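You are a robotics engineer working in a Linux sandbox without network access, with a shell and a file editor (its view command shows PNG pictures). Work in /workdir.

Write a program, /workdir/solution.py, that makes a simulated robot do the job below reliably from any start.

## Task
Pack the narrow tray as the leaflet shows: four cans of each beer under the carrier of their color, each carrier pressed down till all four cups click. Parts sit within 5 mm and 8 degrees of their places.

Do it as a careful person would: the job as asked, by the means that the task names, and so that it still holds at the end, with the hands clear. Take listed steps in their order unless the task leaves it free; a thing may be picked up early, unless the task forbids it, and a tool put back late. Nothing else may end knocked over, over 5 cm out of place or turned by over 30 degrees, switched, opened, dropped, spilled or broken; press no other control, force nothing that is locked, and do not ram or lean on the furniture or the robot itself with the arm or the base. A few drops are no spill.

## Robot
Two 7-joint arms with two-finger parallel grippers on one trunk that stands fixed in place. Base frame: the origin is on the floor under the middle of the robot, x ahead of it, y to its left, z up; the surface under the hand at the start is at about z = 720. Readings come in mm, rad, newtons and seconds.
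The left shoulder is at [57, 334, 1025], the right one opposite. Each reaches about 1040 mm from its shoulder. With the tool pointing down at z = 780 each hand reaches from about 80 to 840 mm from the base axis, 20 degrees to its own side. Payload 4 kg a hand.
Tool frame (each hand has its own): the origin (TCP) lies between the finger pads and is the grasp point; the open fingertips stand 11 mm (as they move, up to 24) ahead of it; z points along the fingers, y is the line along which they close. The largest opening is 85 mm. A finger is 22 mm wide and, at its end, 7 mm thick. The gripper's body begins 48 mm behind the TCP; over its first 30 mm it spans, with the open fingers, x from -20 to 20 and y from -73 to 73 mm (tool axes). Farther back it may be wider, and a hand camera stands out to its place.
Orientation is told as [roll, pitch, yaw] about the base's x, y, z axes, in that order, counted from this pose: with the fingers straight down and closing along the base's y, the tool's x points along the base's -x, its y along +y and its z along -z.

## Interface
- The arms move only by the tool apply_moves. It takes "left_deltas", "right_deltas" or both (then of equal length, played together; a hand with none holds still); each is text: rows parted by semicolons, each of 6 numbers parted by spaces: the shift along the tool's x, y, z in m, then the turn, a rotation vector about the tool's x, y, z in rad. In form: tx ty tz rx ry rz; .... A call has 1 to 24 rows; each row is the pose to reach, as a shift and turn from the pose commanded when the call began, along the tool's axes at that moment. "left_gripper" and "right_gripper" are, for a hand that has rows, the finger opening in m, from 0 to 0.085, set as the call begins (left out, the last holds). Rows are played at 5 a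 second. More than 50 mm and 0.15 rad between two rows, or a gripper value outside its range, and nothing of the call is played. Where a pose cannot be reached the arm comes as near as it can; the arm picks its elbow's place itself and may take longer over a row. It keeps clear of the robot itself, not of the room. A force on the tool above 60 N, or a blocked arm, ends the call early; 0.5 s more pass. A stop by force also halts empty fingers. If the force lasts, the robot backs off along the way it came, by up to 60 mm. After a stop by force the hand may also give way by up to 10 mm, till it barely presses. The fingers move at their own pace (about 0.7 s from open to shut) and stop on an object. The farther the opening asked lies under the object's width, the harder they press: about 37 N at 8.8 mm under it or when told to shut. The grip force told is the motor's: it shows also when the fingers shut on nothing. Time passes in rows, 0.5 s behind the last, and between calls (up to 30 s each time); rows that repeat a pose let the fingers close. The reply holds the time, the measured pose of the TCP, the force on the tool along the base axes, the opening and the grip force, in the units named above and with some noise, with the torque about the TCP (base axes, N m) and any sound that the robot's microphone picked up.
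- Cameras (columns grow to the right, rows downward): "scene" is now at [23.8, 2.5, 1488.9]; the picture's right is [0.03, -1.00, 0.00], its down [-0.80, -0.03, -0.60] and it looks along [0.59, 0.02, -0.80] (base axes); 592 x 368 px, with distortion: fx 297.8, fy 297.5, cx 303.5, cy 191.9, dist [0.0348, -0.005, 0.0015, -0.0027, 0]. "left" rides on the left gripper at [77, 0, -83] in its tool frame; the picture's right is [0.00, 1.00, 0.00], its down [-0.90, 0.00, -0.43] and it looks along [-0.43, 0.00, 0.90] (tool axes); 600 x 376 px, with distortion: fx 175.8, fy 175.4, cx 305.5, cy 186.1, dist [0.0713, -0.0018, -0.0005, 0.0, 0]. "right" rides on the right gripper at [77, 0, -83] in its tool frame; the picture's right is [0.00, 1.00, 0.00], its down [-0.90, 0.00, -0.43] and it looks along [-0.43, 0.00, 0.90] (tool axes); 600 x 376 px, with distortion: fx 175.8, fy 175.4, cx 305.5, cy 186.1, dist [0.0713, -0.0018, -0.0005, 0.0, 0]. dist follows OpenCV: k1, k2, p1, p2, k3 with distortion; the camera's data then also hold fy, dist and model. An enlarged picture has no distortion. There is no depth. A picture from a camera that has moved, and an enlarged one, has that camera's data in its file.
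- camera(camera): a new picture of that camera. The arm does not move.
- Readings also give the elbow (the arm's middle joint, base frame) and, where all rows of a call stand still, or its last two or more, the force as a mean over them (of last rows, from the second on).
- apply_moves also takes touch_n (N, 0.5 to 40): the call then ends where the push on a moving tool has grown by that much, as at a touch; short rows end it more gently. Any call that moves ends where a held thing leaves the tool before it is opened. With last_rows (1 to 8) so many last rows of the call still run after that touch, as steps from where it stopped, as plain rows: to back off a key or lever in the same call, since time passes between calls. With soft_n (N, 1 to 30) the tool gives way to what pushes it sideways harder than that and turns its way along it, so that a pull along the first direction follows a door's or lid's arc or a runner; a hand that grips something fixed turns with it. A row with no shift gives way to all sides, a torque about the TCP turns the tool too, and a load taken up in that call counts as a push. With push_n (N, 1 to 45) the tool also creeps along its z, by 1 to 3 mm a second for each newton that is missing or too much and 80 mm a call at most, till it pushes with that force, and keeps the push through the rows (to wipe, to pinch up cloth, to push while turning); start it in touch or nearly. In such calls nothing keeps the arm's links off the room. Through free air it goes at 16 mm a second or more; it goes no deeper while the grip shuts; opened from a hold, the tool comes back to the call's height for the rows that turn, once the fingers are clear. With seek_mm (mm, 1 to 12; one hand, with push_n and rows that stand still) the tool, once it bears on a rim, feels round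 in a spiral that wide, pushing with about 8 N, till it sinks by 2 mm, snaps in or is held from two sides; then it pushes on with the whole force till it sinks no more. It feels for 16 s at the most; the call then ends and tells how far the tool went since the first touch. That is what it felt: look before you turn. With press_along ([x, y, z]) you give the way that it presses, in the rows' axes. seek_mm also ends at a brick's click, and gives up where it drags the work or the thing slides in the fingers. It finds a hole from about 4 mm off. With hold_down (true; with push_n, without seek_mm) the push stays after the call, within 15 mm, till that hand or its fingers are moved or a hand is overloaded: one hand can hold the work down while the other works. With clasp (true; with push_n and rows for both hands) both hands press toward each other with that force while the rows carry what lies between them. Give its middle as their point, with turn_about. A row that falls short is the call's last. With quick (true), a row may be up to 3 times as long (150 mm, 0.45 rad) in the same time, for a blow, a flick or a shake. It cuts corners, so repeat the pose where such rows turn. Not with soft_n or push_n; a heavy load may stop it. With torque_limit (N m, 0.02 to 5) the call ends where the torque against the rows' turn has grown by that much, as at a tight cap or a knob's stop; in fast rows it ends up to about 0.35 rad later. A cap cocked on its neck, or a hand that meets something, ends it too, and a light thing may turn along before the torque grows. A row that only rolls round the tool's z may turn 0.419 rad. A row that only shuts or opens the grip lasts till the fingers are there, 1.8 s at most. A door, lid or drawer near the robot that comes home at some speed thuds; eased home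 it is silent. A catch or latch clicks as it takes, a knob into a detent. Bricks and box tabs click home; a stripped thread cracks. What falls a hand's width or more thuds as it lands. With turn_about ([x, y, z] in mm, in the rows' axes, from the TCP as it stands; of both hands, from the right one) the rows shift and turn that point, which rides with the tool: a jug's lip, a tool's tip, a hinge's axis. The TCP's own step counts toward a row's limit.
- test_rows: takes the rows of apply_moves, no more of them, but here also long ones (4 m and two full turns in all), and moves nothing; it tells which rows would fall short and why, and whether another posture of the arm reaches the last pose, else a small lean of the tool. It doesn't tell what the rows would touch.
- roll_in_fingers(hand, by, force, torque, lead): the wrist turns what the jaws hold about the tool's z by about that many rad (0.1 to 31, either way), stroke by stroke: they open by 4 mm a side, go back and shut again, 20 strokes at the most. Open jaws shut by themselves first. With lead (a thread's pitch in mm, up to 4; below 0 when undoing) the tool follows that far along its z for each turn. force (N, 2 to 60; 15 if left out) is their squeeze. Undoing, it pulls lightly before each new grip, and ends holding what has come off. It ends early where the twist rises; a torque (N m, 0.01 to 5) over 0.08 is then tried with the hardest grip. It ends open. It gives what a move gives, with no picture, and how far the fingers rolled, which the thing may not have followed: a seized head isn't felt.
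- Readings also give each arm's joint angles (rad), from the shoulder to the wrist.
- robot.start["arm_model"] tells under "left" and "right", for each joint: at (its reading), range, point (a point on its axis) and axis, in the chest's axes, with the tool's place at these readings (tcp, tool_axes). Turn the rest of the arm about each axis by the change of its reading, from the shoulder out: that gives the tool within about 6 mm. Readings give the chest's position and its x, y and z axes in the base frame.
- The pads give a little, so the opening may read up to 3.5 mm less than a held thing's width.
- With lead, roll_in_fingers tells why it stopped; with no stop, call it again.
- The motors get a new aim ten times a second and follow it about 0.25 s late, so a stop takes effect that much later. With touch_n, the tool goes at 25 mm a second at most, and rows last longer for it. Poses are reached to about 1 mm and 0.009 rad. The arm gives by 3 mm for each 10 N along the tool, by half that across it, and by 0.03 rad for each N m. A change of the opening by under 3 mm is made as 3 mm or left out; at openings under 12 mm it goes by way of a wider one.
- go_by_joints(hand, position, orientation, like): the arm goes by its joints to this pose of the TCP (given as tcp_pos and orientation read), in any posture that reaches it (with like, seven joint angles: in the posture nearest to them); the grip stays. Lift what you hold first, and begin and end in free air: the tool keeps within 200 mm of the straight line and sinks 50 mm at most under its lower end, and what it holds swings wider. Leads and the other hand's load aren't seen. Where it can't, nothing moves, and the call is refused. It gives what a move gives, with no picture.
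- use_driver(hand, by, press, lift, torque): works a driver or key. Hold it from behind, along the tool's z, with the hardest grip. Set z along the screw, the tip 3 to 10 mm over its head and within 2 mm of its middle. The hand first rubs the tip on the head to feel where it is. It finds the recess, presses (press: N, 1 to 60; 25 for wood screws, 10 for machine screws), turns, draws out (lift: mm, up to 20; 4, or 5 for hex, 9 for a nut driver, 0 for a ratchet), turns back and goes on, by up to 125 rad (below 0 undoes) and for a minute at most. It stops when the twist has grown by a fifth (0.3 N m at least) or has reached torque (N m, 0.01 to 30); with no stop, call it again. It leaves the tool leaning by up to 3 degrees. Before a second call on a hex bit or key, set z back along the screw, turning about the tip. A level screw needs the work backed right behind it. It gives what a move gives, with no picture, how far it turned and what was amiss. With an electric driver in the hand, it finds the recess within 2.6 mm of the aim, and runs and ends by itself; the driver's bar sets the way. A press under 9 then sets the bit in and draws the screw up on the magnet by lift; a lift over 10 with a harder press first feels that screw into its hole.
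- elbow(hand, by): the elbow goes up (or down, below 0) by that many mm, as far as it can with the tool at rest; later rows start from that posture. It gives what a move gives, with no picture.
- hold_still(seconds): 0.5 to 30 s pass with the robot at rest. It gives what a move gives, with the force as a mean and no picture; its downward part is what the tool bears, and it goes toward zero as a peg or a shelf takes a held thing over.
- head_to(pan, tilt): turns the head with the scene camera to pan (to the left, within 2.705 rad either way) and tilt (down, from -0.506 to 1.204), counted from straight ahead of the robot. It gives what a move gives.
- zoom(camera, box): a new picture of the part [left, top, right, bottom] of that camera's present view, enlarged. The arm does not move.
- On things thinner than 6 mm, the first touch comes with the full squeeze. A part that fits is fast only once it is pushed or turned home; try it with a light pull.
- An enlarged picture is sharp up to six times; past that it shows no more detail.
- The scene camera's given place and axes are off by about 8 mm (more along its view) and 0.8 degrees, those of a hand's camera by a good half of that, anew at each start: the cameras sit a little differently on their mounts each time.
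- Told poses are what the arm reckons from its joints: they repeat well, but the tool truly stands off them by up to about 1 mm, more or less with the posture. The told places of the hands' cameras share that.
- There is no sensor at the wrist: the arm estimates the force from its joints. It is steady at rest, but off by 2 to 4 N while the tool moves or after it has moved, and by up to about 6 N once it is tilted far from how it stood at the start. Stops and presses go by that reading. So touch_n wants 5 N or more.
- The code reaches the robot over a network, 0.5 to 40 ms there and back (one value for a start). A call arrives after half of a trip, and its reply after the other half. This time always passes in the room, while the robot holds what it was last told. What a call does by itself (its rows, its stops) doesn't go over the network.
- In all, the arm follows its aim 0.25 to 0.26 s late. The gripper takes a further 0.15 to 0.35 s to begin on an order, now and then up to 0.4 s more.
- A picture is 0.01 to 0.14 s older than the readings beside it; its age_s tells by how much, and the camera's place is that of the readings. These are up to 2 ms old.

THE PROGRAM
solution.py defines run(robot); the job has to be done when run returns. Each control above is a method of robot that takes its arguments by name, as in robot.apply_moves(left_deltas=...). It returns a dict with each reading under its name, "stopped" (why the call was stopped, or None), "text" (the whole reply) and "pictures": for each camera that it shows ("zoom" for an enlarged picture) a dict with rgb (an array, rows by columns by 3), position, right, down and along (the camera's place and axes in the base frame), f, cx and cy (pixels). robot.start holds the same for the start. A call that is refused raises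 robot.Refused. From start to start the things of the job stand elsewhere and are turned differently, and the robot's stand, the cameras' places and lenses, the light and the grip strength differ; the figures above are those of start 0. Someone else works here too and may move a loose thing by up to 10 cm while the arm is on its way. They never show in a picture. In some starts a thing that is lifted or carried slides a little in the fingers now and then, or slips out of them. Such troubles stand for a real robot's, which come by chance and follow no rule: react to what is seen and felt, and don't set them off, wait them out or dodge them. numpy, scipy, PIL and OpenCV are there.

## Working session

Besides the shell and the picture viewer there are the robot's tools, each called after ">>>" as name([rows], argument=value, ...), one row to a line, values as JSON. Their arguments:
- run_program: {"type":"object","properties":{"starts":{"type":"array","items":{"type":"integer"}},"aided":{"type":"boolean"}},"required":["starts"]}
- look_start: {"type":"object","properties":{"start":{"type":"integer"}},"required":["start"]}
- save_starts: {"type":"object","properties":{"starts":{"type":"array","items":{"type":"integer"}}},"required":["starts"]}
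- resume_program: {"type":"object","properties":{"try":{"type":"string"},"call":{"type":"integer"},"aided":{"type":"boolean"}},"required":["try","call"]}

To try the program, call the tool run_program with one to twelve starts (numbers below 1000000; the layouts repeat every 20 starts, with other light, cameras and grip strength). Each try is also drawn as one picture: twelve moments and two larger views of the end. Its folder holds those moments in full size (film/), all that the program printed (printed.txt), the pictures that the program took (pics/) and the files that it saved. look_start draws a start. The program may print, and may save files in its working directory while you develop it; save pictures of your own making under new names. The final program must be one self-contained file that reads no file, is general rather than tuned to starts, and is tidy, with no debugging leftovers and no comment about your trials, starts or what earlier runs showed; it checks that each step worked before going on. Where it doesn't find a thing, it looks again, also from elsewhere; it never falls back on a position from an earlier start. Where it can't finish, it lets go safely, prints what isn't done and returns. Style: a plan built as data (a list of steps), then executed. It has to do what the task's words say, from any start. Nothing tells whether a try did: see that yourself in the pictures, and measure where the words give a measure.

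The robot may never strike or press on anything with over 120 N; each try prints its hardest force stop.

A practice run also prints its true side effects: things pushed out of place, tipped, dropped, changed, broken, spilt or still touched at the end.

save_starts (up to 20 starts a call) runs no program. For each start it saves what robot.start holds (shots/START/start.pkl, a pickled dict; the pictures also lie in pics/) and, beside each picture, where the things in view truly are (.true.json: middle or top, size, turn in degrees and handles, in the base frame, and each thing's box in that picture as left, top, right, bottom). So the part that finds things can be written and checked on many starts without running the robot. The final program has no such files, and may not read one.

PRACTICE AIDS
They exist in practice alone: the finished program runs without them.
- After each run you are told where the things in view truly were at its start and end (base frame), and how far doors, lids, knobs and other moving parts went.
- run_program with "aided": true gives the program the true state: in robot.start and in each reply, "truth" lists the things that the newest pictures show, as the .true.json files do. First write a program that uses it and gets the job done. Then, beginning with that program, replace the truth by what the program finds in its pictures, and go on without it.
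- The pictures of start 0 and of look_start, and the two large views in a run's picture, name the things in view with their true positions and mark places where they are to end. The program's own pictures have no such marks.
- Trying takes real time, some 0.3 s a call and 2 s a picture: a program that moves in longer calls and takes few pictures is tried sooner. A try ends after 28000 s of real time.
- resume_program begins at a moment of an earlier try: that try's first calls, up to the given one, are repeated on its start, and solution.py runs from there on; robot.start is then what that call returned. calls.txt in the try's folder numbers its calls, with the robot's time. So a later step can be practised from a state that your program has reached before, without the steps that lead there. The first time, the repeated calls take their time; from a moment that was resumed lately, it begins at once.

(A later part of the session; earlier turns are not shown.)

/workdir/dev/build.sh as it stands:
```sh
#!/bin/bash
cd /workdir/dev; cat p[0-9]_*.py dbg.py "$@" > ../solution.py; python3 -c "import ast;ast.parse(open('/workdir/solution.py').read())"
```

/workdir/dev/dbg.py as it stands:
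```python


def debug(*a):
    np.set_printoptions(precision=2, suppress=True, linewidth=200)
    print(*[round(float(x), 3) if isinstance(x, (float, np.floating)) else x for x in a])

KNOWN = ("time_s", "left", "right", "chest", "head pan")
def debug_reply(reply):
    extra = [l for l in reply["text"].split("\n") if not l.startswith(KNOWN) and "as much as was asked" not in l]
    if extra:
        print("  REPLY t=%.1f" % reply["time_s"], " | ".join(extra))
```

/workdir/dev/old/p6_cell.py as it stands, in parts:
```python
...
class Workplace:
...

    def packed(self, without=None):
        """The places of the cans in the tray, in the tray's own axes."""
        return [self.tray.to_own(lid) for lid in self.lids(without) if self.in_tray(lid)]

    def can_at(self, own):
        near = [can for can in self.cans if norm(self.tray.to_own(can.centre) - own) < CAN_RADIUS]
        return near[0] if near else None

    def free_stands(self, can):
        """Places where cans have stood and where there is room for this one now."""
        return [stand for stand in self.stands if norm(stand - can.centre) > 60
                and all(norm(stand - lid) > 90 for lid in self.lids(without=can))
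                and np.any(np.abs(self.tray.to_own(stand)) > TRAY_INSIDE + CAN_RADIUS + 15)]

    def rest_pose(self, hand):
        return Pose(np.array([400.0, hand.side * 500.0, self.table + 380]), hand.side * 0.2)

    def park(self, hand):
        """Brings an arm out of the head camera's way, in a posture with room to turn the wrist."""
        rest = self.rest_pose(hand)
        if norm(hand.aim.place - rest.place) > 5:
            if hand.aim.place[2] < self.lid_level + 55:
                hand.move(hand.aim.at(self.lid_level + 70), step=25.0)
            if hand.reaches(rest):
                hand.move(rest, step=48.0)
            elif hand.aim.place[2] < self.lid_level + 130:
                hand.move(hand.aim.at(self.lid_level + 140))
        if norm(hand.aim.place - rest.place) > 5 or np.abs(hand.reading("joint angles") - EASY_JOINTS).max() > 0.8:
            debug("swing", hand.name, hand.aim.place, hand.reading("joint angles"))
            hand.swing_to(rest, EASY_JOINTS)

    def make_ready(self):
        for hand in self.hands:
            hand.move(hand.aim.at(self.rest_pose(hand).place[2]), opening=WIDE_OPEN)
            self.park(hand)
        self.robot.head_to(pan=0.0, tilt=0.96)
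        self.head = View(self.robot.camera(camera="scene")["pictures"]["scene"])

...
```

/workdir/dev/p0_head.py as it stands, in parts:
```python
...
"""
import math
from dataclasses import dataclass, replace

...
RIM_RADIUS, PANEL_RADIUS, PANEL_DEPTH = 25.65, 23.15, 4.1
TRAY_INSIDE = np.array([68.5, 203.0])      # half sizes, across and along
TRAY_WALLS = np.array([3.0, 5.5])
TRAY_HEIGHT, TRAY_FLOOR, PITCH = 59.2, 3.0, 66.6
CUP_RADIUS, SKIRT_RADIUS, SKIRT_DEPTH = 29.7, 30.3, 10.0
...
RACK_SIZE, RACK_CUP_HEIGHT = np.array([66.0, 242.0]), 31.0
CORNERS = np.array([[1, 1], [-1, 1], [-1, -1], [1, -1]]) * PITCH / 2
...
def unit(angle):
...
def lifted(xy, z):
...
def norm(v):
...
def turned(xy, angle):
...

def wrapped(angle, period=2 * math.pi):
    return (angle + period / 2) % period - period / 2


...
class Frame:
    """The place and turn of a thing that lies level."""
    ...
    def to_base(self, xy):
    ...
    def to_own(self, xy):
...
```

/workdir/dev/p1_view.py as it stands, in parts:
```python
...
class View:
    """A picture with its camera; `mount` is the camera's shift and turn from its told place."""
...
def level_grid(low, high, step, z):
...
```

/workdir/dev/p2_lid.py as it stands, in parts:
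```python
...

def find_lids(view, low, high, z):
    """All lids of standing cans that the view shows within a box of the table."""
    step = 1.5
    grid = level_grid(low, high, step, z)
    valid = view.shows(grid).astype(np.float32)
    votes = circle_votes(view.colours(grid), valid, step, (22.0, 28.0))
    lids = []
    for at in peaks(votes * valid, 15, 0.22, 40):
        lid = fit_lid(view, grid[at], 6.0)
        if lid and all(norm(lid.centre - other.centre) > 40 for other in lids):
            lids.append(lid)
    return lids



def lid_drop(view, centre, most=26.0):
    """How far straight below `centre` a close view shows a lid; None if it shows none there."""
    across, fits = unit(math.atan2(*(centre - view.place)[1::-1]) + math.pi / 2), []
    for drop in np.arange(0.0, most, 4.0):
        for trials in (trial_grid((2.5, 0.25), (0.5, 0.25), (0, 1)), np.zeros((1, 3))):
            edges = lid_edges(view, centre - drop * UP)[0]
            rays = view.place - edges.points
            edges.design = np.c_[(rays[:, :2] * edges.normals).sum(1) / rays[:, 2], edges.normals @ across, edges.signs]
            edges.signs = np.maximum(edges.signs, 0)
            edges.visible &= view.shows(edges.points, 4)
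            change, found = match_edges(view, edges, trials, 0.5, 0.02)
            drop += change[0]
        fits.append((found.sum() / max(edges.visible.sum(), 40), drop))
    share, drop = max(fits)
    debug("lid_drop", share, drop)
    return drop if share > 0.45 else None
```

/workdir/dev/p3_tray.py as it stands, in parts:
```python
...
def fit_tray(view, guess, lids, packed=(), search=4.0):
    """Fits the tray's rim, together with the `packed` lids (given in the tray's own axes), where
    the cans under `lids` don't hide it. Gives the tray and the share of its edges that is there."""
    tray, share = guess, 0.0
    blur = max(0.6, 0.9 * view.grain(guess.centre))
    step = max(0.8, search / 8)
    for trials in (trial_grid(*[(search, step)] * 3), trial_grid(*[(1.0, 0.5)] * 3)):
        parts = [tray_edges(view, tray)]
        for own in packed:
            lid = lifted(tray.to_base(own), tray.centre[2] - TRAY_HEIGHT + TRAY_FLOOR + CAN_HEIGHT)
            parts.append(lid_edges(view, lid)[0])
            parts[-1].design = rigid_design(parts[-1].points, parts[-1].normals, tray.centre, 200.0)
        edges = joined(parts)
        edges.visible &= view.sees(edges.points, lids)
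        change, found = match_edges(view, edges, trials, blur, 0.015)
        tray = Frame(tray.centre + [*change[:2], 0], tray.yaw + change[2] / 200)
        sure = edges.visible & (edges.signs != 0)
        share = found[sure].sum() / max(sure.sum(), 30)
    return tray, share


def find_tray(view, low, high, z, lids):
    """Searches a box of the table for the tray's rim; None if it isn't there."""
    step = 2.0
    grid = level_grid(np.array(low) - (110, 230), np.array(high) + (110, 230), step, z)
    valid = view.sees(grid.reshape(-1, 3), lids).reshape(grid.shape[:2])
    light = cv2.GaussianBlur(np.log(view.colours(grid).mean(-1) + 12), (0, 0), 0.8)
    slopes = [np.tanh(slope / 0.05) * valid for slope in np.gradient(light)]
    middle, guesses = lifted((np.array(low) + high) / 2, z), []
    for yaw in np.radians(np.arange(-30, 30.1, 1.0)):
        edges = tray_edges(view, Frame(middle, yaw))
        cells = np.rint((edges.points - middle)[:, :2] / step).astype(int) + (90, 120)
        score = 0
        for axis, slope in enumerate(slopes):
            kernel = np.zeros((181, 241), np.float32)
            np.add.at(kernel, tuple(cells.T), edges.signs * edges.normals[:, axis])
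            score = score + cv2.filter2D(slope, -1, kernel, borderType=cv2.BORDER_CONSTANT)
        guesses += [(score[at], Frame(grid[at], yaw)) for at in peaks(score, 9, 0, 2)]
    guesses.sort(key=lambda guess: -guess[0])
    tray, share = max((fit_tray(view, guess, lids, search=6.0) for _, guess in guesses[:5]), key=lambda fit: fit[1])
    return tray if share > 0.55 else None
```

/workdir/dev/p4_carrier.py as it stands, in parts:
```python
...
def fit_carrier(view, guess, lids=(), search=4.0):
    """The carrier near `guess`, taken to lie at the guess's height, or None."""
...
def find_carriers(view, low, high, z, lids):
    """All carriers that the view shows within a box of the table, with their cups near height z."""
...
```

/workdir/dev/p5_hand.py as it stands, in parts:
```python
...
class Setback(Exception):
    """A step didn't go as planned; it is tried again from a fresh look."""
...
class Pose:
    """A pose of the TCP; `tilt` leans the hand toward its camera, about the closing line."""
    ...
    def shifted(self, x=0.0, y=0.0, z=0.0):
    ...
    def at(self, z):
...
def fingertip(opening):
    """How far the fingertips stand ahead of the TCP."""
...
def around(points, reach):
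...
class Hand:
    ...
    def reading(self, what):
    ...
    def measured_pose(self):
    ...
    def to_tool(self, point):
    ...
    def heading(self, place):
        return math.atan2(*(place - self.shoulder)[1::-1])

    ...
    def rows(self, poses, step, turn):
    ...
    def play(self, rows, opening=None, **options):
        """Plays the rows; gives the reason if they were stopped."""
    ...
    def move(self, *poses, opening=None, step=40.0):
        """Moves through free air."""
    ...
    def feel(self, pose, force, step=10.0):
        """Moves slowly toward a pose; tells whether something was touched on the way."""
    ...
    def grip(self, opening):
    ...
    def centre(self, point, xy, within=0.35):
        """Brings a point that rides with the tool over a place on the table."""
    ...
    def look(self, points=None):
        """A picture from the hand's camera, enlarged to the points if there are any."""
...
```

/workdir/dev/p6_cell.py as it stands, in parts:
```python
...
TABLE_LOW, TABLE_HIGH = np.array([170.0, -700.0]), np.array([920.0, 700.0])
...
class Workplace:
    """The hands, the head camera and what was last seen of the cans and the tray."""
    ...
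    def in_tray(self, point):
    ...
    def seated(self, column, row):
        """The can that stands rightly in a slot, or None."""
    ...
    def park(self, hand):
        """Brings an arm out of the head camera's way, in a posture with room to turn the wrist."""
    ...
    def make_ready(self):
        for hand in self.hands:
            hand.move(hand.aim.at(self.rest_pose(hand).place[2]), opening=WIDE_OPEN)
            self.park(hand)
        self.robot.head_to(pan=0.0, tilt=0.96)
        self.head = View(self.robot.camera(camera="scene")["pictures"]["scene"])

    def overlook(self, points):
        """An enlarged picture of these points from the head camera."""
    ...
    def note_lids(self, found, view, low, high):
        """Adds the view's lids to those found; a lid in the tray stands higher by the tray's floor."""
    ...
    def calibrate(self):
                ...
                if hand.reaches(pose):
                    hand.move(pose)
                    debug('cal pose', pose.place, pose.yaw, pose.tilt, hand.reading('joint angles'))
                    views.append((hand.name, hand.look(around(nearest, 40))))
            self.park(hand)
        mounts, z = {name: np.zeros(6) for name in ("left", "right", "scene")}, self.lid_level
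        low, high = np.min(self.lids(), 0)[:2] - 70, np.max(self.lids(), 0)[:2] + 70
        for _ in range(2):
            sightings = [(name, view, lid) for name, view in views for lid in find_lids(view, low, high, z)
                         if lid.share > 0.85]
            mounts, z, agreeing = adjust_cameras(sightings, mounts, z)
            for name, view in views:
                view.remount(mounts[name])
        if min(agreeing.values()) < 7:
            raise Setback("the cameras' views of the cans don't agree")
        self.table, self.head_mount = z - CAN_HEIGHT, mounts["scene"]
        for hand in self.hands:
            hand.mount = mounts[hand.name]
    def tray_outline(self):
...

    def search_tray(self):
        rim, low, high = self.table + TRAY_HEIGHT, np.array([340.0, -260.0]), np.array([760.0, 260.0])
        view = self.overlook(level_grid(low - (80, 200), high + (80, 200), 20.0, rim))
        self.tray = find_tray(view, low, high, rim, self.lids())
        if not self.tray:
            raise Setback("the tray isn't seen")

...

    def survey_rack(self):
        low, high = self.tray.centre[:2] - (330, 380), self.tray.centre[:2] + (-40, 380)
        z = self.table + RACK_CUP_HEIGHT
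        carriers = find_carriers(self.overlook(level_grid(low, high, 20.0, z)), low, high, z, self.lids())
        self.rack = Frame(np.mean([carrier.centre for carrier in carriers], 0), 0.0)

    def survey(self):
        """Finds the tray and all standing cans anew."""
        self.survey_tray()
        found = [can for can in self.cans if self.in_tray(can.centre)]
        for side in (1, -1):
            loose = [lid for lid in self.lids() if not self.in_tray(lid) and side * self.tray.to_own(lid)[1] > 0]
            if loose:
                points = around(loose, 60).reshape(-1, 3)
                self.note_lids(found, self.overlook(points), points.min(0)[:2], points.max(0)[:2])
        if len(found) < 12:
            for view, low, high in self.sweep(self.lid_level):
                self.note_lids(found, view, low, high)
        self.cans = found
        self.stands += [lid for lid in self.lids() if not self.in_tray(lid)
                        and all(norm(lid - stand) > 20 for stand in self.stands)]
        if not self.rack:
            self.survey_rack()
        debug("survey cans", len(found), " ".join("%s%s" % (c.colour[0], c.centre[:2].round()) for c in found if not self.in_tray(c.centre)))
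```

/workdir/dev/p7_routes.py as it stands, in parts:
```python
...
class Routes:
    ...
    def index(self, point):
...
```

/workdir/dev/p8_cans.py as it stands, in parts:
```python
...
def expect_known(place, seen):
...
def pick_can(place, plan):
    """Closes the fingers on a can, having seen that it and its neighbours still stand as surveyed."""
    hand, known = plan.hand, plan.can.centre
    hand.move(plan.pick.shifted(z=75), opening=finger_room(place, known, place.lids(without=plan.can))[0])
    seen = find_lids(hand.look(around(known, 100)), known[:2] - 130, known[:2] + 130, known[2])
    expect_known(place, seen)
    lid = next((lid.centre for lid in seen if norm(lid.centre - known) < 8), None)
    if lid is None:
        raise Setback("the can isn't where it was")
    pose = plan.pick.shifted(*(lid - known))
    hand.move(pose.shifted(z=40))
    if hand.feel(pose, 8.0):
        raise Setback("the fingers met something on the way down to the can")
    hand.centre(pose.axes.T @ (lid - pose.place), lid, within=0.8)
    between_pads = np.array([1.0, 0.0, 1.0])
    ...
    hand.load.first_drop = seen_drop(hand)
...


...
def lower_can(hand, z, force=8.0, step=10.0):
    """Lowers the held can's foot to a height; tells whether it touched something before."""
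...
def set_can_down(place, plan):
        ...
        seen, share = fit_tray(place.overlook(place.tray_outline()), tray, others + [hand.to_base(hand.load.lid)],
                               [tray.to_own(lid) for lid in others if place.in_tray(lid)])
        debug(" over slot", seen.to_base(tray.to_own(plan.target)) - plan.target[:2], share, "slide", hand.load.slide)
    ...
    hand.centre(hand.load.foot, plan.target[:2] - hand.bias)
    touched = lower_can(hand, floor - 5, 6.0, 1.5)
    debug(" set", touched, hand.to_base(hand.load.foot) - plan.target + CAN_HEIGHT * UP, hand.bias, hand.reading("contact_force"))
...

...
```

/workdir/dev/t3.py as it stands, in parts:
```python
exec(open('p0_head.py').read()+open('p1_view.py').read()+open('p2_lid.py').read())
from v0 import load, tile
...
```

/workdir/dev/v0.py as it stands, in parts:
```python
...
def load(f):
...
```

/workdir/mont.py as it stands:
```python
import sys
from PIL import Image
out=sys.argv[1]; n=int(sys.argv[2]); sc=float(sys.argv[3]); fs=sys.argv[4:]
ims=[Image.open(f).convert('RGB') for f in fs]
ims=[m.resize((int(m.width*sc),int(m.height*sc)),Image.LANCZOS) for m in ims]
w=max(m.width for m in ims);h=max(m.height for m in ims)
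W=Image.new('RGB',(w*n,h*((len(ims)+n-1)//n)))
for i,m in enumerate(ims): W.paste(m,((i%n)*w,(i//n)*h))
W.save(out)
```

View /tmp/m.png

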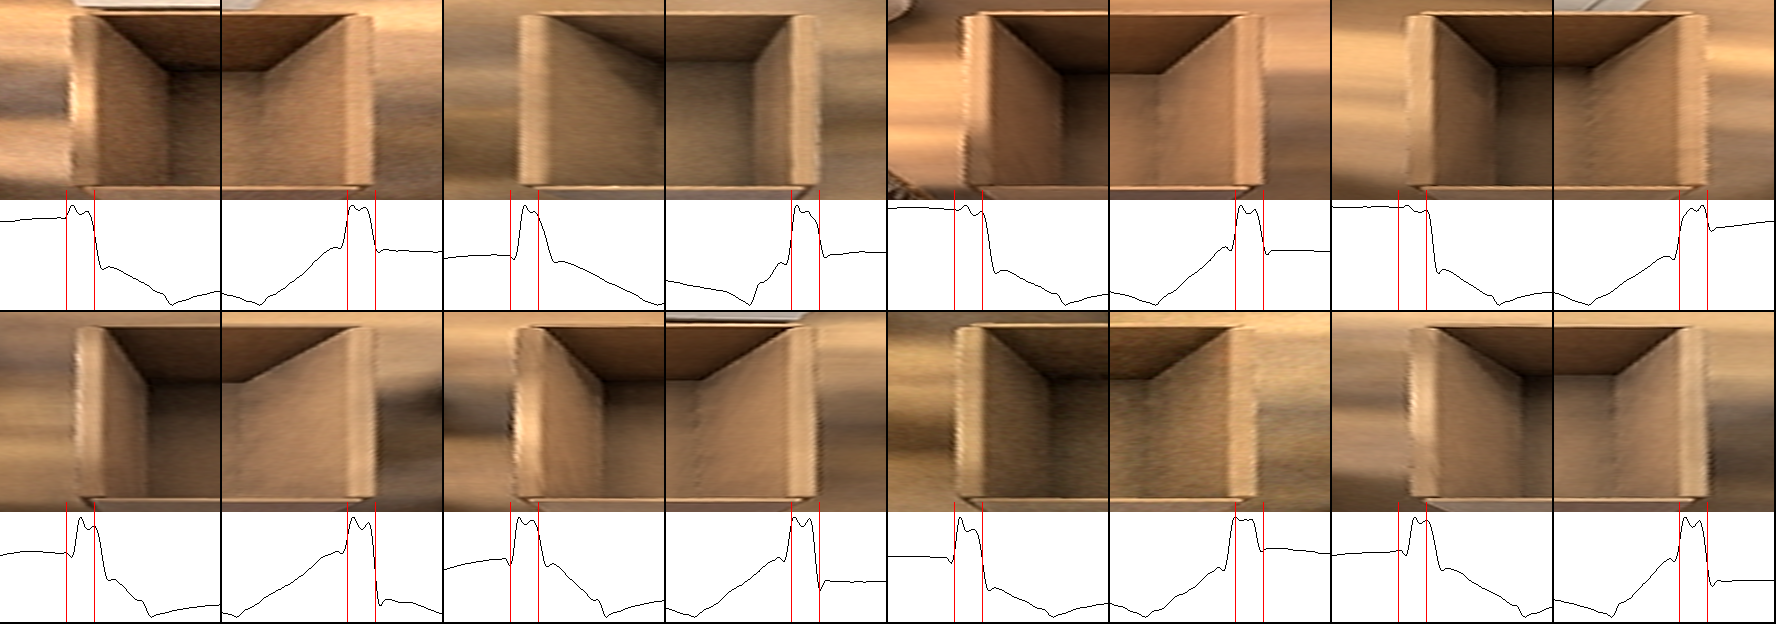

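```bash
cd /workdir/dev; python3 - <<'EOF'
s=open('p0_head.py').read()
s=s.replace("[68.5, 203.0]","[68.5, 202.4]").replace("59.2, 3.0, 66.6","59.2, 3.0, 67.0").replace("import math\n","import itertools\nimport math\n")
s=s.replace('''def wrapped(''','''def bearing(v):
    return math.atan2(v[1], v[0])


def wrapped(''')
open('p0_head.py','w').write(s)

s=open('p2_lid.py').read()
s=s.replace('''def find_lids(view, low, high, z):''','''def find_lids(view, low, high, z, least_share=0.8):''')
s=s.replace("        if lid and all(norm","        if lid and lid.share > least_share and all(norm")
s=s.replace("unit(math.atan2(*(centre - view.place)[1::-1]) + math.pi / 2)","unit(bearing(centre - view.place) + math.pi / 2)").replace("    return lids\n\n\n\n","    return lids\n\n\n")
open('p2_lid.py','w').write(s)

s=open('p3_tray.py').read()
s=s.replace('''        sure = edges.visible & (edges.signs != 0)
        share = found[sure].sum() / max(sure.sum(), 30)
    return tray, share
''','''        sure, ends = edges.visible & (edges.signs != 0), np.abs(edges.normals @ unit(tray.yaw)) < 0.7
        share = min(found[part].sum() / max(part.sum(), 30) for part in (sure & ends, sure & ~ends))
    return tray, share


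def follow_cans(tray, packed, lids):
    """Where the tray lies if the `packed` cans (in its own axes) have moved with it to some of the lids."""
    first = packed[0]
    span, lids, options = max((own - first for own in packed), key=norm), np.array(lids)[:, :2], [(np.inf, tray)]
    for a, b in itertools.permutations(lids, 2):
        yaw = wrapped(bearing(b - a) - bearing(span))
        moved = Frame(lifted(a - turned(first, yaw), tray.centre[2]), yaw)
        if abs(yaw - tray.yaw) < 0.7:
            options.append((np.minimum(norm(moved.to_base(packed)[:, None] - lids).min(1), 10).sum(), moved))
    return min(options, key=lambda option: option[0])[1]
''')
s=s.replace('''"""Searches a box of the table for the tray's rim; None if it isn't there."""''','''"""The place within a box of the table that looks most like the tray's rim."""''')
s=s.replace('''    tray, share = max((fit_tray(view, guess, lids, search=6.0) for _, guess in guesses[:5]), key=lambda fit: fit[1])
    return tray if share > 0.55 else None
''','''    fits = [fit_tray(view, guess, lids, search=6.0) for _, guess in guesses[:5]]
    return max(fits, key=lambda fit: fit[1], default=(Frame(middle, 0.0), 0))[0]
''')
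open('p3_tray.py','w').write(s)

s=open('p5_hand.py').read()
s=s.replace("return math.atan2(*(place - self.shoulder)[1::-1])","return bearing(place - self.shoulder)")
open('p5_hand.py','w').write(s)

s=open('p6_cell.py').read()
s=s.replace('''            sightings = [(name, view, lid) for name, view in views for lid in find_lids(view, low, high, z)
                         if lid.share > 0.85]''','''            sightings = [(name, view, lid) for name, view in views for lid in find_lids(view, low, high, z, 0.85)]''')
a=s.index("    def search_tray"); b=s.index("    def survey_rack")
s=s[:a]+'''    def packed(self, without=None):
        """The places, in the tray's own axes, of the cans that stand rightly in it."""
        cans = [self.seated(*slot) for slot in np.ndindex(6, 2)] if self.tray else []
        return [self.tray.to_own(can.centre) for can in cans if can and can is not without]

    def search_tray(self, packed):
        """Finds the tray anywhere on the table: by the cans in it, or by its rim while they are few."""
        rim, low, high = self.table + TRAY_HEIGHT, np.array([340.0, -260.0]), np.array([760.0, 260.0])
        view = self.overlook(level_grid(low - (80, 200), high + (80, 200), 20.0, rim))
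        lids = [lid.centre for lid in find_lids(view, TABLE_LOW, TABLE_HIGH, self.lid_level + TRAY_FLOOR)]
        if len(packed) > 2 and len(lids) > 2:
            self.tray = follow_cans(self.tray, packed, lids)
        else:
            self.tray = find_tray(view, low, high, rim, lids)
            middle = self.tray.centre[:2]
            self.tray = find_tray(self.overlook(self.tray_outline()), middle - 40, middle + 40, rim, lids)

    def survey_tray(self):
        """Finds the tray anew; gives the cans that are seen in it."""
        packed, known = self.packed(), self.tray
        for attempt in range(3):
            if attempt or not known:
                self.search_tray(packed if attempt < 2 else [])
            outline, found = self.tray_outline(), []
            view = self.overlook(outline)
            self.note_lids(found, view, outline.min(0)[:2] - 60, outline.max(0)[:2] + 60)
            tray, share = fit_tray(view, self.tray, [can.centre for can in found], packed if attempt < 2 else [], 8.0)
            debug("survey tray", tray.centre, math.degrees(tray.yaw), share)
            if share > 0.62:
                shift = norm(tray.centre - self.tray.centre) + abs(tray.yaw - self.tray.yaw) * TRAY_INSIDE[1]
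                self.tray = tray if shift > 1.0 or not packed else self.tray
                debug("  packed", " ".join("%s%s" % (c.colour[0], (lambda o: o - (np.floor(o / PITCH) + 0.5) * PITCH)(self.tray.to_own(c.centre)).round(1)) for c in sorted(found, key=lambda c: -c.centre[1]) if self.in_tray(c.centre)))
                return [can for can in found if self.in_tray(can.centre)]
            self.tray = known
        raise Setback("the tray isn't seen")

'''+s[b:]
s=s.replace('''        self.survey_tray()
        found = [can for can in self.cans if self.in_tray(can.centre)]
''','''        for hand in self.hands:
            self.park(hand)
        found = self.survey_tray()
''')
open('p6_cell.py','w').write(s)

s=open('p8_cans.py').read()
s=s.replace("known[:2] + 130, known[2])\n    expect_known(place, seen)","known[:2] + 130, known[2], 0.6)\n    expect_known(place, [lid for lid in seen if lid.share > 0.8])")
s=s.replace('''                               [tray.to_own(lid) for lid in others if place.in_tray(lid)])''','''                               place.packed(without=plan.can))''')
s=s.replace("lower_can(hand, floor - 5, 6.0, 1.5)","lower_can(hand, floor - 7, 6.0, 1.5)")
open('p8_cans.py','w').write(s)
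EOF
tail -12 ../runs/021_start4/calls.txt; cat > res.py <<'EOF'

def resumed(robot, start, run_dir):
    import pickle, re
    first = pickle.load(open(f"/workdir/shots/{start}/start.pkl", "rb"))
    now = robot.start if "left_tcp_pos" in robot.start else robot.hold_still(seconds=0.5)
    robot.start = first
    place = Workplace(robot)
    lines = open(f"/workdir/runs/{run_dir}/printed.txt").read().split("\n")
    table, head, hands = eval([l for l in lines if l.startswith("CAL")][0][4:])
    place.table, place.head_mount = float(table), np.array(head)
    for hand, mount in zip(place.hands, hands):
        hand.mount, hand.reply = np.array(mount), now
        hand.aim = hand.measured_pose()
    place.head = View(robot.camera(camera="scene")["pictures"]["scene"])
    number = lambda l: list(map(float, re.findall(r"-?\d+\.?\d*", l)))
    n = number([l for l in lines if l.startswith("survey tray")][1])
    place.tray = Frame(np.array(n[:3]), math.radians(n[3]))
    n = number([l for l in lines if l.startswith("survey cans")][0])
    place.stands = list(lifted(np.reshape(n[1:], (-1, 2)), place.lid_level))
    o = place.tray_outline()
    place.note_lids(place.cans, place.overlook(o), o.min(0)[:2] - 60, o.max(0)[:2] + 60)
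    return place
EOF
cat > e9.py <<'EOF'

def run(robot):
    place = resumed(robot, 4, "021_start4")
    place.survey()
    z = place.table + RACK_CUP_HEIGHT
    low, high = place.rack.centre[:2] - (120, 300), place.rack.centre[:2] + (120, 300)
    cs = find_carriers(place.overlook(level_grid(low, high, 20.0, z)), low, high, z, place.lids())
    debug(cs)
    c = [c for c in cs if c.colour == "orange"][0]
    hand = place.hands[0]
    yaw = 0.0
    pose = Pose(lifted(c.centre, z + 2.5 + fingertip(34)), yaw)
    hand.move(pose.at(place.lid_level + 90), opening=52)
    hand.move(pose.shifted(z=90))
    v = hand.look(around(c.centre, 85)); s = fit_carrier(v, c, place.lids(), 6.0); debug("hover", s)
    pose = Pose(lifted(s.centre, pose.place[2]), yaw)
    hand.move(pose.shifted(z=25))
    v = hand.look(around(c.centre, 85)); debug("near", fit_carrier(v, c, place.lids(), 6.0))
    debug("touch", hand.feel(pose, 6.0, 4.0), hand.reading("tcp_pos"))
    debug("grip", hand.grip(24), hand.reading("grasp_force"))
    v = hand.look(around(c.centre, 85)); s = fit_carrier(v, c, place.lids(), 4.0); debug("gripped", s)
    on_tool = hand.to_tool(s.centre); turn = s.yaw - hand.aim.yaw
    hand.move(hand.aim.at(place.lid_level + 23 + 45))
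    lids = np.array([place.seated(cc, r).centre for cc in (0, 1) for r in (0, 1)])
    goal = Pose(lifted(lids.mean(0), place.lid_level + 23 + 45), place.tray.yaw - turn)
    hand.move(goal)
    hand.centre(on_tool, lids.mean(0))
    g = Frame(hand.to_base(on_tool), hand.aim.yaw + turn)
    v = hand.look(around(g.centre, 85)); debug("held", g, fit_carrier(v, g, (), 4.0))
    place.overlook(around(lids, 60))
    debug("touch", hand.feel(hand.aim.shifted(z=-50), 6.0, 3.0), hand.to_base(on_tool) - lids.mean(0), hand.reading("contact_force"))
    place.overlook(around(lids, 60))
    for f in (10, 20, 30, 42):
        hand.play([hand.aim] * 10, push_n=f)
        debug("push", f, hand.to_base(on_tool) - lids.mean(0), hand.reading("contact_force"))
    place.overlook(around(lids, 60))
    hand.grip(52)
    hand.move(hand.aim.shifted(z=80))
    hand.look(around(lids, 50))
    place.overlook(around(lids, 60))
EOF
./build.sh res.py e9.py
```

```text
441 533.3 s apply_moves
442 536.1 s apply_moves
443 537.1 s apply_moves
444 538.6 s apply_moves
445 540.6 s apply_moves
446 542.3 s apply_moves
447 543.2 s apply_moves
448 543.2 s test_rows
449 547.3 s apply_moves
450 547.4 s zoom
451 547.6 s zoom
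452 549.5 s zoom
```

>>> resume_program(try="021_start4", call=449)

```text
start 4: the program ran to its end; ended at 585 s after 32 calls; force stops 0; side effects: none; picture: runs/022_start4/film.png
truly, at the start (base frame, mm): 
truly, at the end (base frame, mm): narrow can tray middle [581.0, -89.0, 750.0], turned -90.0 degrees; orange can carrier middle [582.0, 45.0, 885.0], turned -90.0 degrees; blue can carrier middle [405.0, -255.0, 751.0], turned -90.0 degrees; white can carrier middle [405.0, 75.0, 751.0], turned -90.0 degrees; amber ale can middle [615.0, 79.0, 802.0], turned -7.0 degrees; amber ale can middle [548.0, 78.0, 802.0], turned -125.0 degrees; amber ale can middle [548.0, 11.0, 802.0], turned 53.0 degrees; amber ale can middle [615.0, 12.0, 802.0], turned 55.0 degrees; pale ale can middle [616.0, -55.0, 802.0], turned -54.0 degrees; pale ale can middle [547.0, -55.0, 802.0], turned 12.0 degrees; pale ale can middle [547.0, -121.0, 802.0], turned 106.0 degrees; pale ale can middle [614.0, -121.0, 802.0], turned -87.0 degrees; wheat beer can middle [548.0, -187.0, 802.0], turned 164.0 degrees; wheat beer can middle [615.0, -188.0, 802.0], turned 108.0 degrees; wheat beer can middle [548.0, -257.0, 802.0], turned 164.0 degrees; wheat beer can middle [613.0, -253.0, 802.0], turned 47.0 degrees
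survey tray [579.76 -88.93 779.35] 0.17 0.844
  packed o[1. 1.] o[-0.   0.1] o[0.5 0.9] o[ 0.3 -1. ] b[2.2 0.5] b[ 0.2 -0.1] b[0.2 1.2] b[0.7 1. ] w[1.9 2.5] w[1.9 1.6] w[-0.1  2.8] w[ 1.4 -0.9]
survey cans 12 
[Carrier(centre=array([403.53,  74.32, 751.15]), yaw=np.float64(0.001383284406612018), scale=np.float64(1.0107647506503517), share=np.float64(0.8452380952380952), colour='white'), Carrier(centre=array([ 404.51, -254.28,  751.15]), yaw=np.float64(0.0031799681864306184), scale=np.float64(1.0095605014028688), share=np.float64(0.8055555555555556), colour='blue'), Carrier(centre=array([404.06, -89.82, 751.15]), yaw=np.float64(0.003354382736816187), scale=np.float64(1.0072486122838247), share=np.float64(0.7658730158730159), colour='orange')]
hover Carrier(centre=array([403.48, -90.11, 751.15]), yaw=np.float64(0.0021397292651563903), scale=np.float64(1.0097070545714273), share=np.float64(0.6133333333333333), colour='orange')
near Carrier(centre=array([402.98, -90.46, 751.15]), yaw=np.float64(0.0026415942595912666), scale=np.float64(1.0060083333527785), share=np.float64(0.6617647058823529), colour='orange')
touch False [403.4 -90.1 776.8]
grip 35.6 41.9
gripped Carrier(centre=array([402.75, -90.06, 751.15]), yaw=np.float64(-0.0008764200040133521), scale=np.float64(1.0036239540052103), share=np.float64(0.6276595744680851), colour='orange')
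held Frame(centre=array([579.55,  45.5 , 918.95]), yaw=np.float64(0.0029670597283903604)) Carrier(centre=array([579.98,  45.56, 918.95]), yaw=np.float64(0.0020878664143272486), scale=np.float64(1.0000019592643805), share=np.float64(0.6117021276595744), colour='orange')
touch True [-1.39 -0.35  5.4 ] [-2.7 -0.2  1.7]
push 10 [-0.29 -0.7   5.  ] [-3.6 -0.1 10.6]
push 20 [-0.06 -1.25  4.89] [-5.   2.  20.7]
push 30 [ 0.47 -1.21  2.79] [-5.3  1.  29. ]
push 42 [ 1.22 -1.51  2.49] [-7.7  3.3 42.3]
short [  0.28  -0.2  -27.4 ] -0.002 0.002 [-0. -0.  0.] [ 0.12  0.93 -1.01  1.01  0.75  1.52  2.22]
```

```bash
cd /workdir; cat runs/022_start4/calls.txt | tail -34; fs=$(ls runs/022_start4/pics/*_zoom.png | tail -9); echo $fs; python3 mont.py /tmp/m.png 3 1.0 $fs
```

```text
448 543.2 s test_rows
449 547.3 s apply_moves
450 547.4 s camera
451 547.4 s zoom
452 547.7 s zoom
453 548.3 s zoom
454 548.9 s zoom
455 553.7 s apply_moves
456 555.0 s apply_moves
457 555.0 s zoom
458 556.2 s apply_moves
459 556.2 s zoom
460 558.2 s apply_moves
461 560.1 s apply_moves
462 560.2 s zoom
463 561.9 s apply_moves
464 563.8 s apply_moves
465 564.8 s apply_moves
466 565.7 s apply_moves
467 566.6 s apply_moves
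468 566.6 s zoom
469 566.6 s zoom
470 570.0 s apply_moves
471 570.0 s zoom
472 572.5 s apply_moves
473 575.0 s apply_moves
474 577.6 s apply_moves
475 580.1 s apply_moves
476 580.1 s zoom
477 583.3 s apply_moves
478 584.4 s apply_moves
479 585.3 s apply_moves
480 585.3 s zoom
481 585.4 s zoom
runs/022_start4/pics/501_zoom.png runs/022_start4/pics/503_zoom.png runs/022_start4/pics/506_zoom.png runs/022_start4/pics/512_zoom.png runs/022_start4/pics/513_zoom.png runs/022_start4/pics/515_zoom.png runs/022_start4/pics/521_zoom.png runs/022_start4/pics/525_zoom.png runs/022_start4/pics/526_zoom.png
```

View /tmp/m.png

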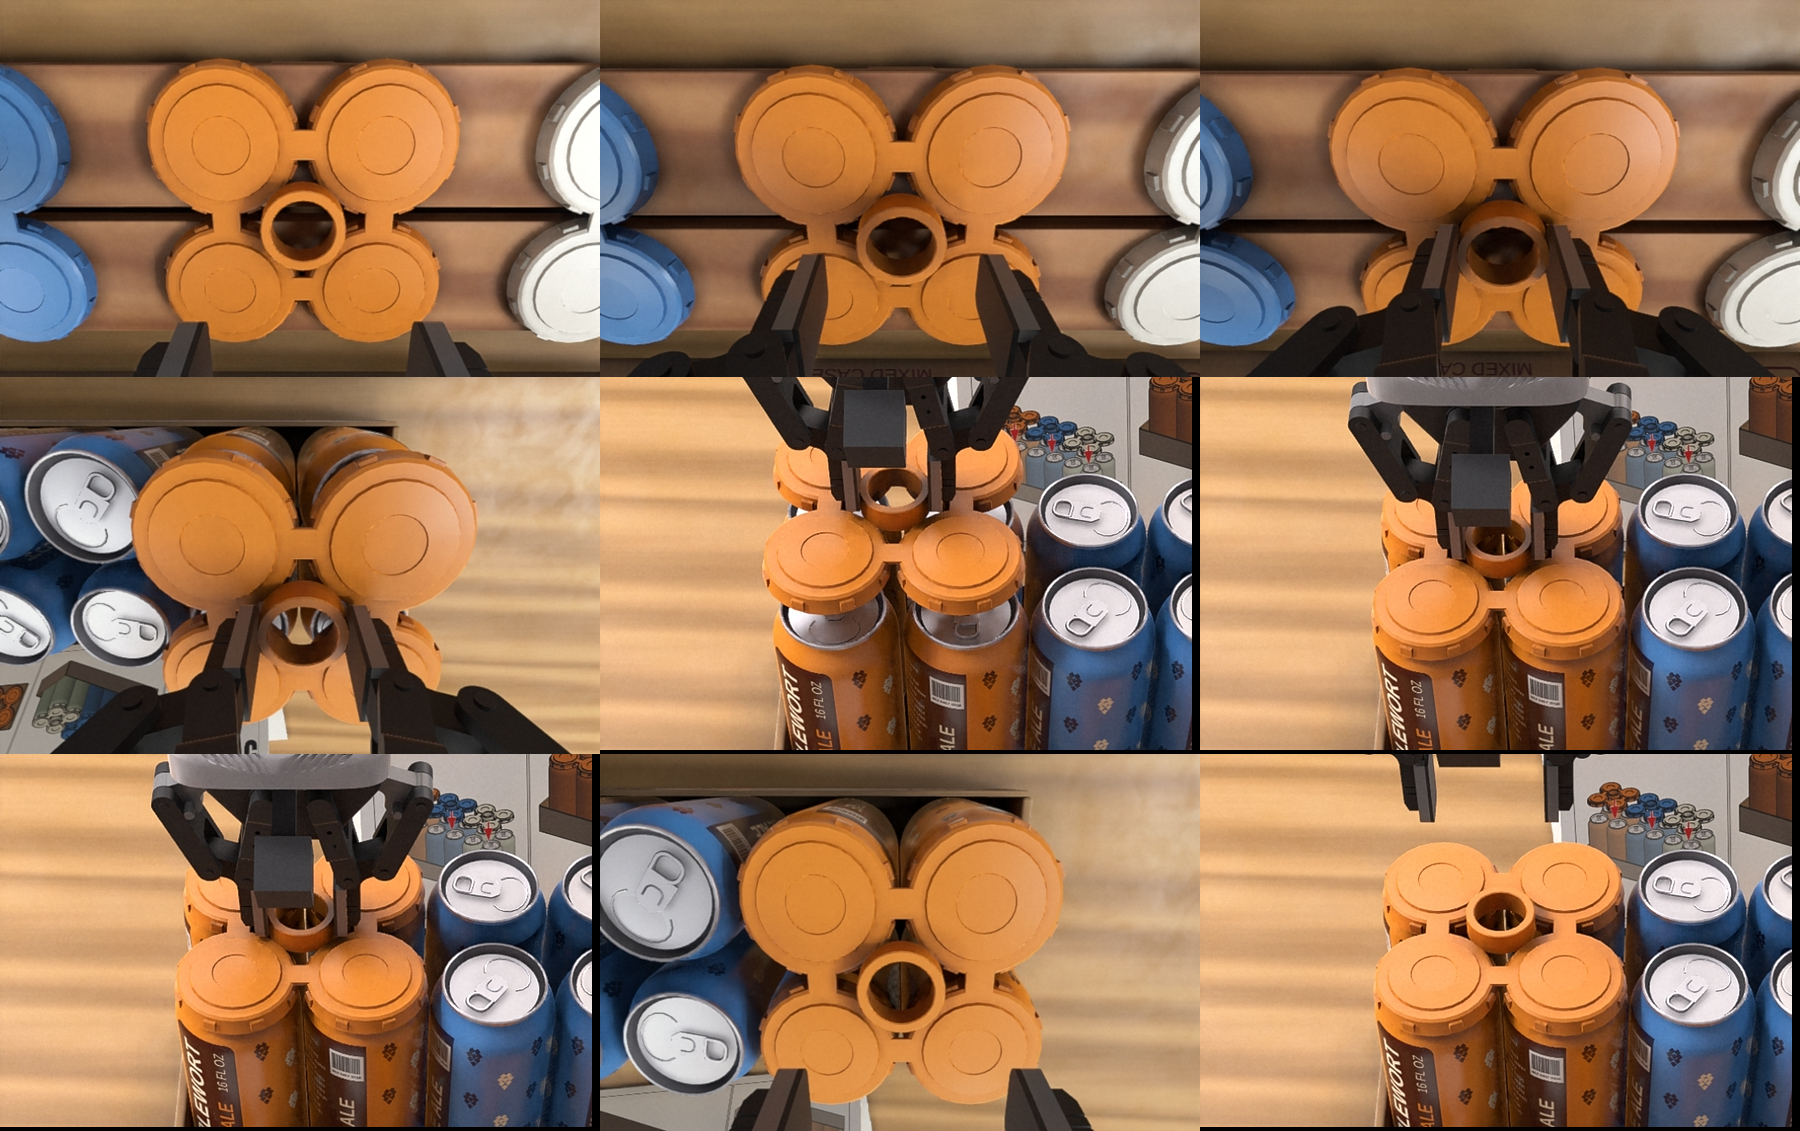

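```bash
cd /workdir/dev; cat > e10.py <<'EOF'

def run(robot):
    place = resumed(robot, 4, "021_start4")
    hand = place.hands[0]
    top = place.lid_level + 3 + 5
    g = Frame(np.array([581., 45., top]), 0.0)
    c = fit_carrier(hand.look(around(g.centre, 85)), g, (), 5.0); debug(c)
    hand.grip(0)
    for k, corner in enumerate(c.to_base(CORNERS)):
        pose = Pose(lifted(corner, top + fingertip(0)), 0.0)
        hand.move(pose.shifted(z=12))
        debug("cup", k, hand.feel(pose.shifted(z=-5), 6.0, 2.0), hand.reading("tcp_pos") - pose.place, hand.reading("contact_force"))
        for f in (12, 18, 24, 30, 35, 40):
            t = hand.feel(pose.shifted(z=-22), f, 1.5)
            debug("  press", f, t, hand.reading("tcp_pos") - pose.place, hand.reading("contact_force"))
            if k == 0 and f == 12: print(hand.reply["text"]); print(list(hand.reply))
            hand.move(pose.shifted(z=3))
        hand.move(pose.shifted(z=12))
        if k in (0, 1): place.overlook(around(g.centre, 90))
    hand.move(Pose(lifted(g.centre, top + 90), 0.0), opening=60)
    debug(fit_carrier(hand.look(around(g.centre, 85)), g, (), 5.0))
    place.overlook(around(g.centre, 90))
EOF
./build.sh res.py e10.py
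```

```text
(no output)
```

>>> resume_program(try="022_start4", call=479)

```text
start 4: the program crashed; ended at 617 s after 17 calls; force stops 1, the hardest at 61 N; side effects: case top amber is still touched; picture: runs/023_start4/film.png
truly, at the start (base frame, mm): 
truly, at the end (base frame, mm): narrow can tray middle [582.0, -90.0, 750.0], turned -90.0 degrees; orange can carrier middle [584.0, 43.0, 884.0], turned -90.0 degrees; blue can carrier middle [405.0, -255.0, 751.0], turned -90.0 degrees; white can carrier middle [405.0, 75.0, 751.0], turned -90.0 degrees; amber ale can middle [616.0, 77.0, 803.0], turned -7.0 degrees; amber ale can middle [550.0, 77.0, 802.0], turned -125.0 degrees; amber ale can middle [550.0, 11.0, 802.0], turned 53.0 degrees; amber ale can middle [616.0, 10.0, 803.0], turned 55.0 degrees; pale ale can middle [616.0, -56.0, 802.0], turned -53.0 degrees; pale ale can middle [547.0, -56.0, 802.0], turned 12.0 degrees; pale ale can middle [547.0, -121.0, 802.0], turned 106.0 degrees; pale ale can middle [615.0, -122.0, 802.0], turned -87.0 degrees; wheat beer can middle [549.0, -187.0, 802.0], turned 163.0 degrees; wheat beer can middle [615.0, -188.0, 802.0], turned 108.0 degrees; wheat beer can middle [548.0, -257.0, 802.0], turned 164.0 degrees; wheat beer can middle [613.0, -254.0, 802.0], turned 47.0 degrees
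.004, 0.002]
left_contact_force: [-0.8, -0.4, 2.6]
left_ft_torque: [0.15, -0.08, -0.08]
left_grip_width: 0.0
left_grasp_force: 32.2
left_joint angles: [0.054, 1.007, -0.988, 1.033, 0.792, 1.44, 2.278]
left_elbow: [413.1, 319.0, 1253.8]
right_tcp_pos: [400.2, -499.4, 1101.7]
right_orientation: [-0.007, 0.002, -0.197]
right_contact_force: [1.6, 1.7, 1.9]
right_ft_torque: [-0.25, 0.25, 0.0]
right_grip_width: 72.8
right_grasp_force: 0.0
right_joint angles: [-1.372, 0.574, -1.578, 1.477, 0.583, 1.658, 2.789]
right_elbow: [93.0, -551.0, 1380.9]
left joints allow a turn about the tool's z of: [0.873, -6.109]
chest position: [0.0, -0.1, 1024.6]
chest axes: [[1.0, 0.0, 0.0], [0.0, 1.0, 0.0], [0.0, 0.0, 1.0]]
head pan, tilt: [0.002, 0.96]
stopped in row 8 (left hand): the force on the tool changed by as much as was asked; the commanded pose now lies on the row's line, as far along as the tool got
['stopped', 'text', 'time_s', 'left_tcp_pos', 'left_orientation', 'left_contact_force', 'left_ft_torque', 'left_grip_width', 'left_grasp_force', 'left_joint angles', 'left_elbow', 'right_tcp_pos', 'right_orientation', 'right_contact_force', 'right_ft_torque', 'right_grip_width', 'right_grasp_force', 'right_joint angles', 'right_elbow', "left joints allow a turn about the tool's z of", 'chest position', 'chest axes', 'head pan, tilt', 'stopped in row 8 (left hand)', 'pictures']
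  press 18 True [ 0.76 -0.3   0.5 ] [-0.8  0.8  1.9]
  REPLY t=602.1 heard: snap
  press 24 True [ 1.36 -0.2  -0.1 ] [ 0.  -0.9  3.1]
  press 30 True [0.66 0.1  0.1 ] [0.3 0.3 2.2]
  press 35 False [ 0.86 -0.3  -0.7 ] [-3.8  1.7 31.6]
  REPLY t=617.0 heard: snap | stops so far: 1, the hardest at 61 N | stopped in row 17 (left hand): the force on the tool passed its limit at 61 N (the readings are from after the stop); the commanded pose is now the measured one
Traceback (most recent call last):
  File "solution.py", line 1358, in run
    t = hand.feel(pose.shifted(z=-22), f, 1.5)
  File "solution.py", line 657, in feel
    raise Setback(f"the {self.name} hand was stopped: {stopped}")
<run_path>.Setback: the left hand was stopped: stopped in row 17 (left hand): the force on the tool passed its limit at 61 N (the readings are from after the stop); the commanded pose is now the measured one
```

```bash
cd /workdir; cat runs/023_start4/printed.txt | grep -v "^right\|^chest" | head -20 | cut -c1-250; tail -18 runs/023_start4/calls.txt
```

```text
Carrier(centre=array([580.26,  44.49, 884.65]), yaw=np.float64(0.012466415020128649), scale=np.float64(1.005695338215766), share=np.float64(0.6296296296296297), colour='orange')
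cup 0 True [ 0.16 -0.3   0.6 ] [-0.7 -0.6  1.8]
  press 12 True [ 0.26 -0.4   0.6 ] [-0.8 -0.4  2.6]
time_s: 593.8
left_tcp_pos: [613.6, 78.0, 909.1]
left_orientation: [-0.001, -0.004, 0.002]
left_contact_force: [-0.8, -0.4, 2.6]
left_ft_torque: [0.15, -0.08, -0.08]
left_grip_width: 0.0
left_grasp_force: 32.2
left_joint angles: [0.054, 1.007, -0.988, 1.033, 0.792, 1.44, 2.278]
left_elbow: [413.1, 319.0, 1253.8]
left joints allow a turn about the tool's z of: [0.873, -6.109]
head pan, tilt: [0.002, 0.96]
stopped in row 8 (left hand): the force on the tool changed by as much as was asked; the commanded pose now lies on the row's line, as far along as the tool got
['stopped', 'text', 'time_s', 'left_tcp_pos', 'left_orientation', 'left_contact_force', 'left_ft_torque', 'left_grip_width', 'left_grasp_force', 'left_joint angles', 'left_elbow', 'right_tcp_pos', 'right_orientation', 'right_contact_force', 'right_ft
  press 18 True [ 0.76 -0.3   0.5 ] [-0.8  0.8  1.9]
  REPLY t=602.1 heard: snap
  press 24 True [ 1.36 -0.2  -0.1 ] [ 0.  -0.9  3.1]
  press 30 True [0.66 0.1  0.1 ] [0.3 0.3 2.2]
479 585.3 s apply_moves
480 585.3 s camera
481 585.4 s zoom
482 585.7 s zoom
483 587.9 s apply_moves
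484 589.2 s apply_moves
485 591.7 s apply_moves
486 593.8 s apply_moves
487 594.7 s apply_moves
488 597.5 s apply_moves
489 598.6 s apply_moves
490 602.1 s apply_moves
491 603.0 s apply_moves
492 607.2 s apply_moves
493 608.1 s apply_moves
494 612.0 s apply_moves
495 612.9 s apply_moves
496 617.0 s apply_moves
```

```bash
cd /workdir/dev; cat > e10.py <<'EOF'

def run(robot):
    place = resumed(robot, 4, "021_start4")
    hand = place.hands[0]
    top = place.lid_level + 3 + 5
    g = Frame(np.array([581., 45., top]), 0.0)
    c = fit_carrier(hand.look(around(g.centre, 85)), g, (), 5.0); debug(c)
    hand.grip(0)
    for k, corner in enumerate(c.to_base(CORNERS)):
        pose = Pose(lifted(corner, top + fingertip(0)), 0.0)
        hand.move(pose.shifted(z=12))
        debug("cup", k, hand.feel(pose.shifted(z=-5), 6.0, 2.0), hand.reading("tcp_pos") - pose.place, hand.reading("contact_force"))
        for f in (16, 20, 24, 28, 34, 40):
            t = hand.feel(pose.shifted(z=-34), f, 1.5)
            debug("  press", f, t, hand.reading("tcp_pos") - pose.place, hand.reading("contact_force"), hand.reply.get("heard"))
            heard = "heard" in hand.reply["text"]
            hand.move(pose.shifted(z=3))
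            if heard: break
        hand.move(pose.shifted(z=12))
    hand.move(Pose(lifted(g.centre, top + 90), 0.0), opening=60)
    debug(fit_carrier(hand.look(around(g.centre, 85)), g, (), 5.0))
    place.overlook(around(g.centre, 90))
    hand = place.hands[1]
    start = hand.aim
    hand.play(hand.rows([start.shifted(x=600)], 45, 0.1)); debug("far", hand.reading("tcp_pos"), hand.reply["stopped"], hand.reply["text"].split("\n")[-3:])
    hand.aim = start.shifted(x=600)
    hand.play(hand.rows([start.shifted(x=300)], 45, 0.1) ); debug("back", hand.reading("tcp_pos"), start.place)
EOF
./build.sh res.py e10.py
```

```text
(no output)
```

>>> resume_program(try="022_start4", call=479)

```text
start 4: the program ran to its end; ended at 663 s after 45 calls; force stops 0; side effects: none; picture: runs/024_start4/film.png
truly, at the start (base frame, mm): 
truly, at the end (base frame, mm): narrow can tray middle [582.0, -90.0, 750.0], turned -90.0 degrees; orange can carrier middle [584.0, 43.0, 883.0], turned -90.0 degrees; blue can carrier middle [405.0, -255.0, 751.0], turned -90.0 degrees; white can carrier middle [405.0, 75.0, 751.0], turned -90.0 degrees; amber ale can middle [618.0, 76.0, 802.0], turned -7.0 degrees; amber ale can middle [551.0, 76.0, 802.0], turned -125.0 degrees; amber ale can middle [551.0, 9.0, 802.0], turned 53.0 degrees; amber ale can middle [618.0, 10.0, 802.0], turned 55.0 degrees; pale ale can middle [617.0, -56.0, 802.0], turned -54.0 degrees; pale ale can middle [548.0, -56.0, 802.0], turned 11.0 degrees; pale ale can middle [548.0, -122.0, 802.0], turned 106.0 degrees; pale ale can middle [615.0, -122.0, 802.0], turned -87.0 degrees; wheat beer can middle [549.0, -188.0, 802.0], turned 163.0 degrees; wheat beer can middle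 [616.0, -188.0, 802.0], turned 108.0 degrees; wheat beer can middle [548.0, -258.0, 802.0], turned 164.0 degrees; wheat beer can middle [614.0, -254.0, 802.0], turned 47.0 degrees
Carrier(centre=array([580.14,  44.38, 884.65]), yaw=np.float64(0.019213280364771282), scale=np.float64(1.0088397595358134), share=np.float64(0.5879629629629629), colour='orange')
cup 0 True [ 0.01 -0.02  0.6 ] [-0.8 -0.8  1.8]
  press 16 True [ 0.91 -0.22  0.5 ] [-0.4  1.1  3.5] None
  press 20 True [ 0.81 -0.32  0.6 ] [ 0.1 -0.6  2.7] None
  REPLY t=602.6 heard: snap
  press 24 True [ 1.01 -0.02  0.1 ] [-0.1 -0.2  2.6] snap
cup 1 True [ 0.4  -0.43  0.6 ] [-0.4  0.   2. ]
  REPLY t=610.1 heard: snap
  press 16 True [ 0.4  -0.93  0.  ] [-0.4  0.7  0.4] snap
cup 2 True [ 0.41 -0.84  0.7 ] [0.  0.5 2.1]
  press 16 True [ 0.41 -0.54  0.6 ] [-0.7  0.2  3.3] None
  REPLY t=621.7 heard: snap, snap
  press 20 True [ 0.31 -0.84 -0.4 ] [-1.5  0.3  1.4] snap, snap
cup 3 True [ 0.62 -0.53 -0.6 ] [-0.5 -0.2  2.7]
  press 16 True [ 0.52 -0.63 -0.6 ] [-0.7 -0.1  3. ] None
  press 20 True [ 1.02 -0.33 -0.5 ] [-0.2  1.7  2.2] None
  press 24 True [ 1.12 -0.03 -0.6 ] [-0.5 -0.4  1.8] None
  press 28 True [ 0.72 -0.53 -0.6 ] [0.7 0.3 2.9] None
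  press 34 True [ 1.22 -0.23 -0.7 ] [-0.3 -0.3  2.2] None
  press 40 True [ 0.62 -0.23 -0.6 ] [0.  0.7 3.4] None
Carrier(centre=array([583.56,  42.53, 884.65]), yaw=np.float64(0.023700093564344094), scale=np.float64(1.0035460933966291), share=np.float64(0.6255924170616114), colour='orange')
far [ 656.9 -498.1 1100.1] None ['chest position: [0.0, -0.1, 1024.6]', 'chest axes: [[1.0, 0.0, 0.0], [0.0, 1.0, 0.0], [0.0, 0.0, 1.0]]', 'head pan, tilt: [0.002, 0.96]']
back [ 356.2 -498.1 1098.5] [ 400.2 -499.4 1101.7]
```

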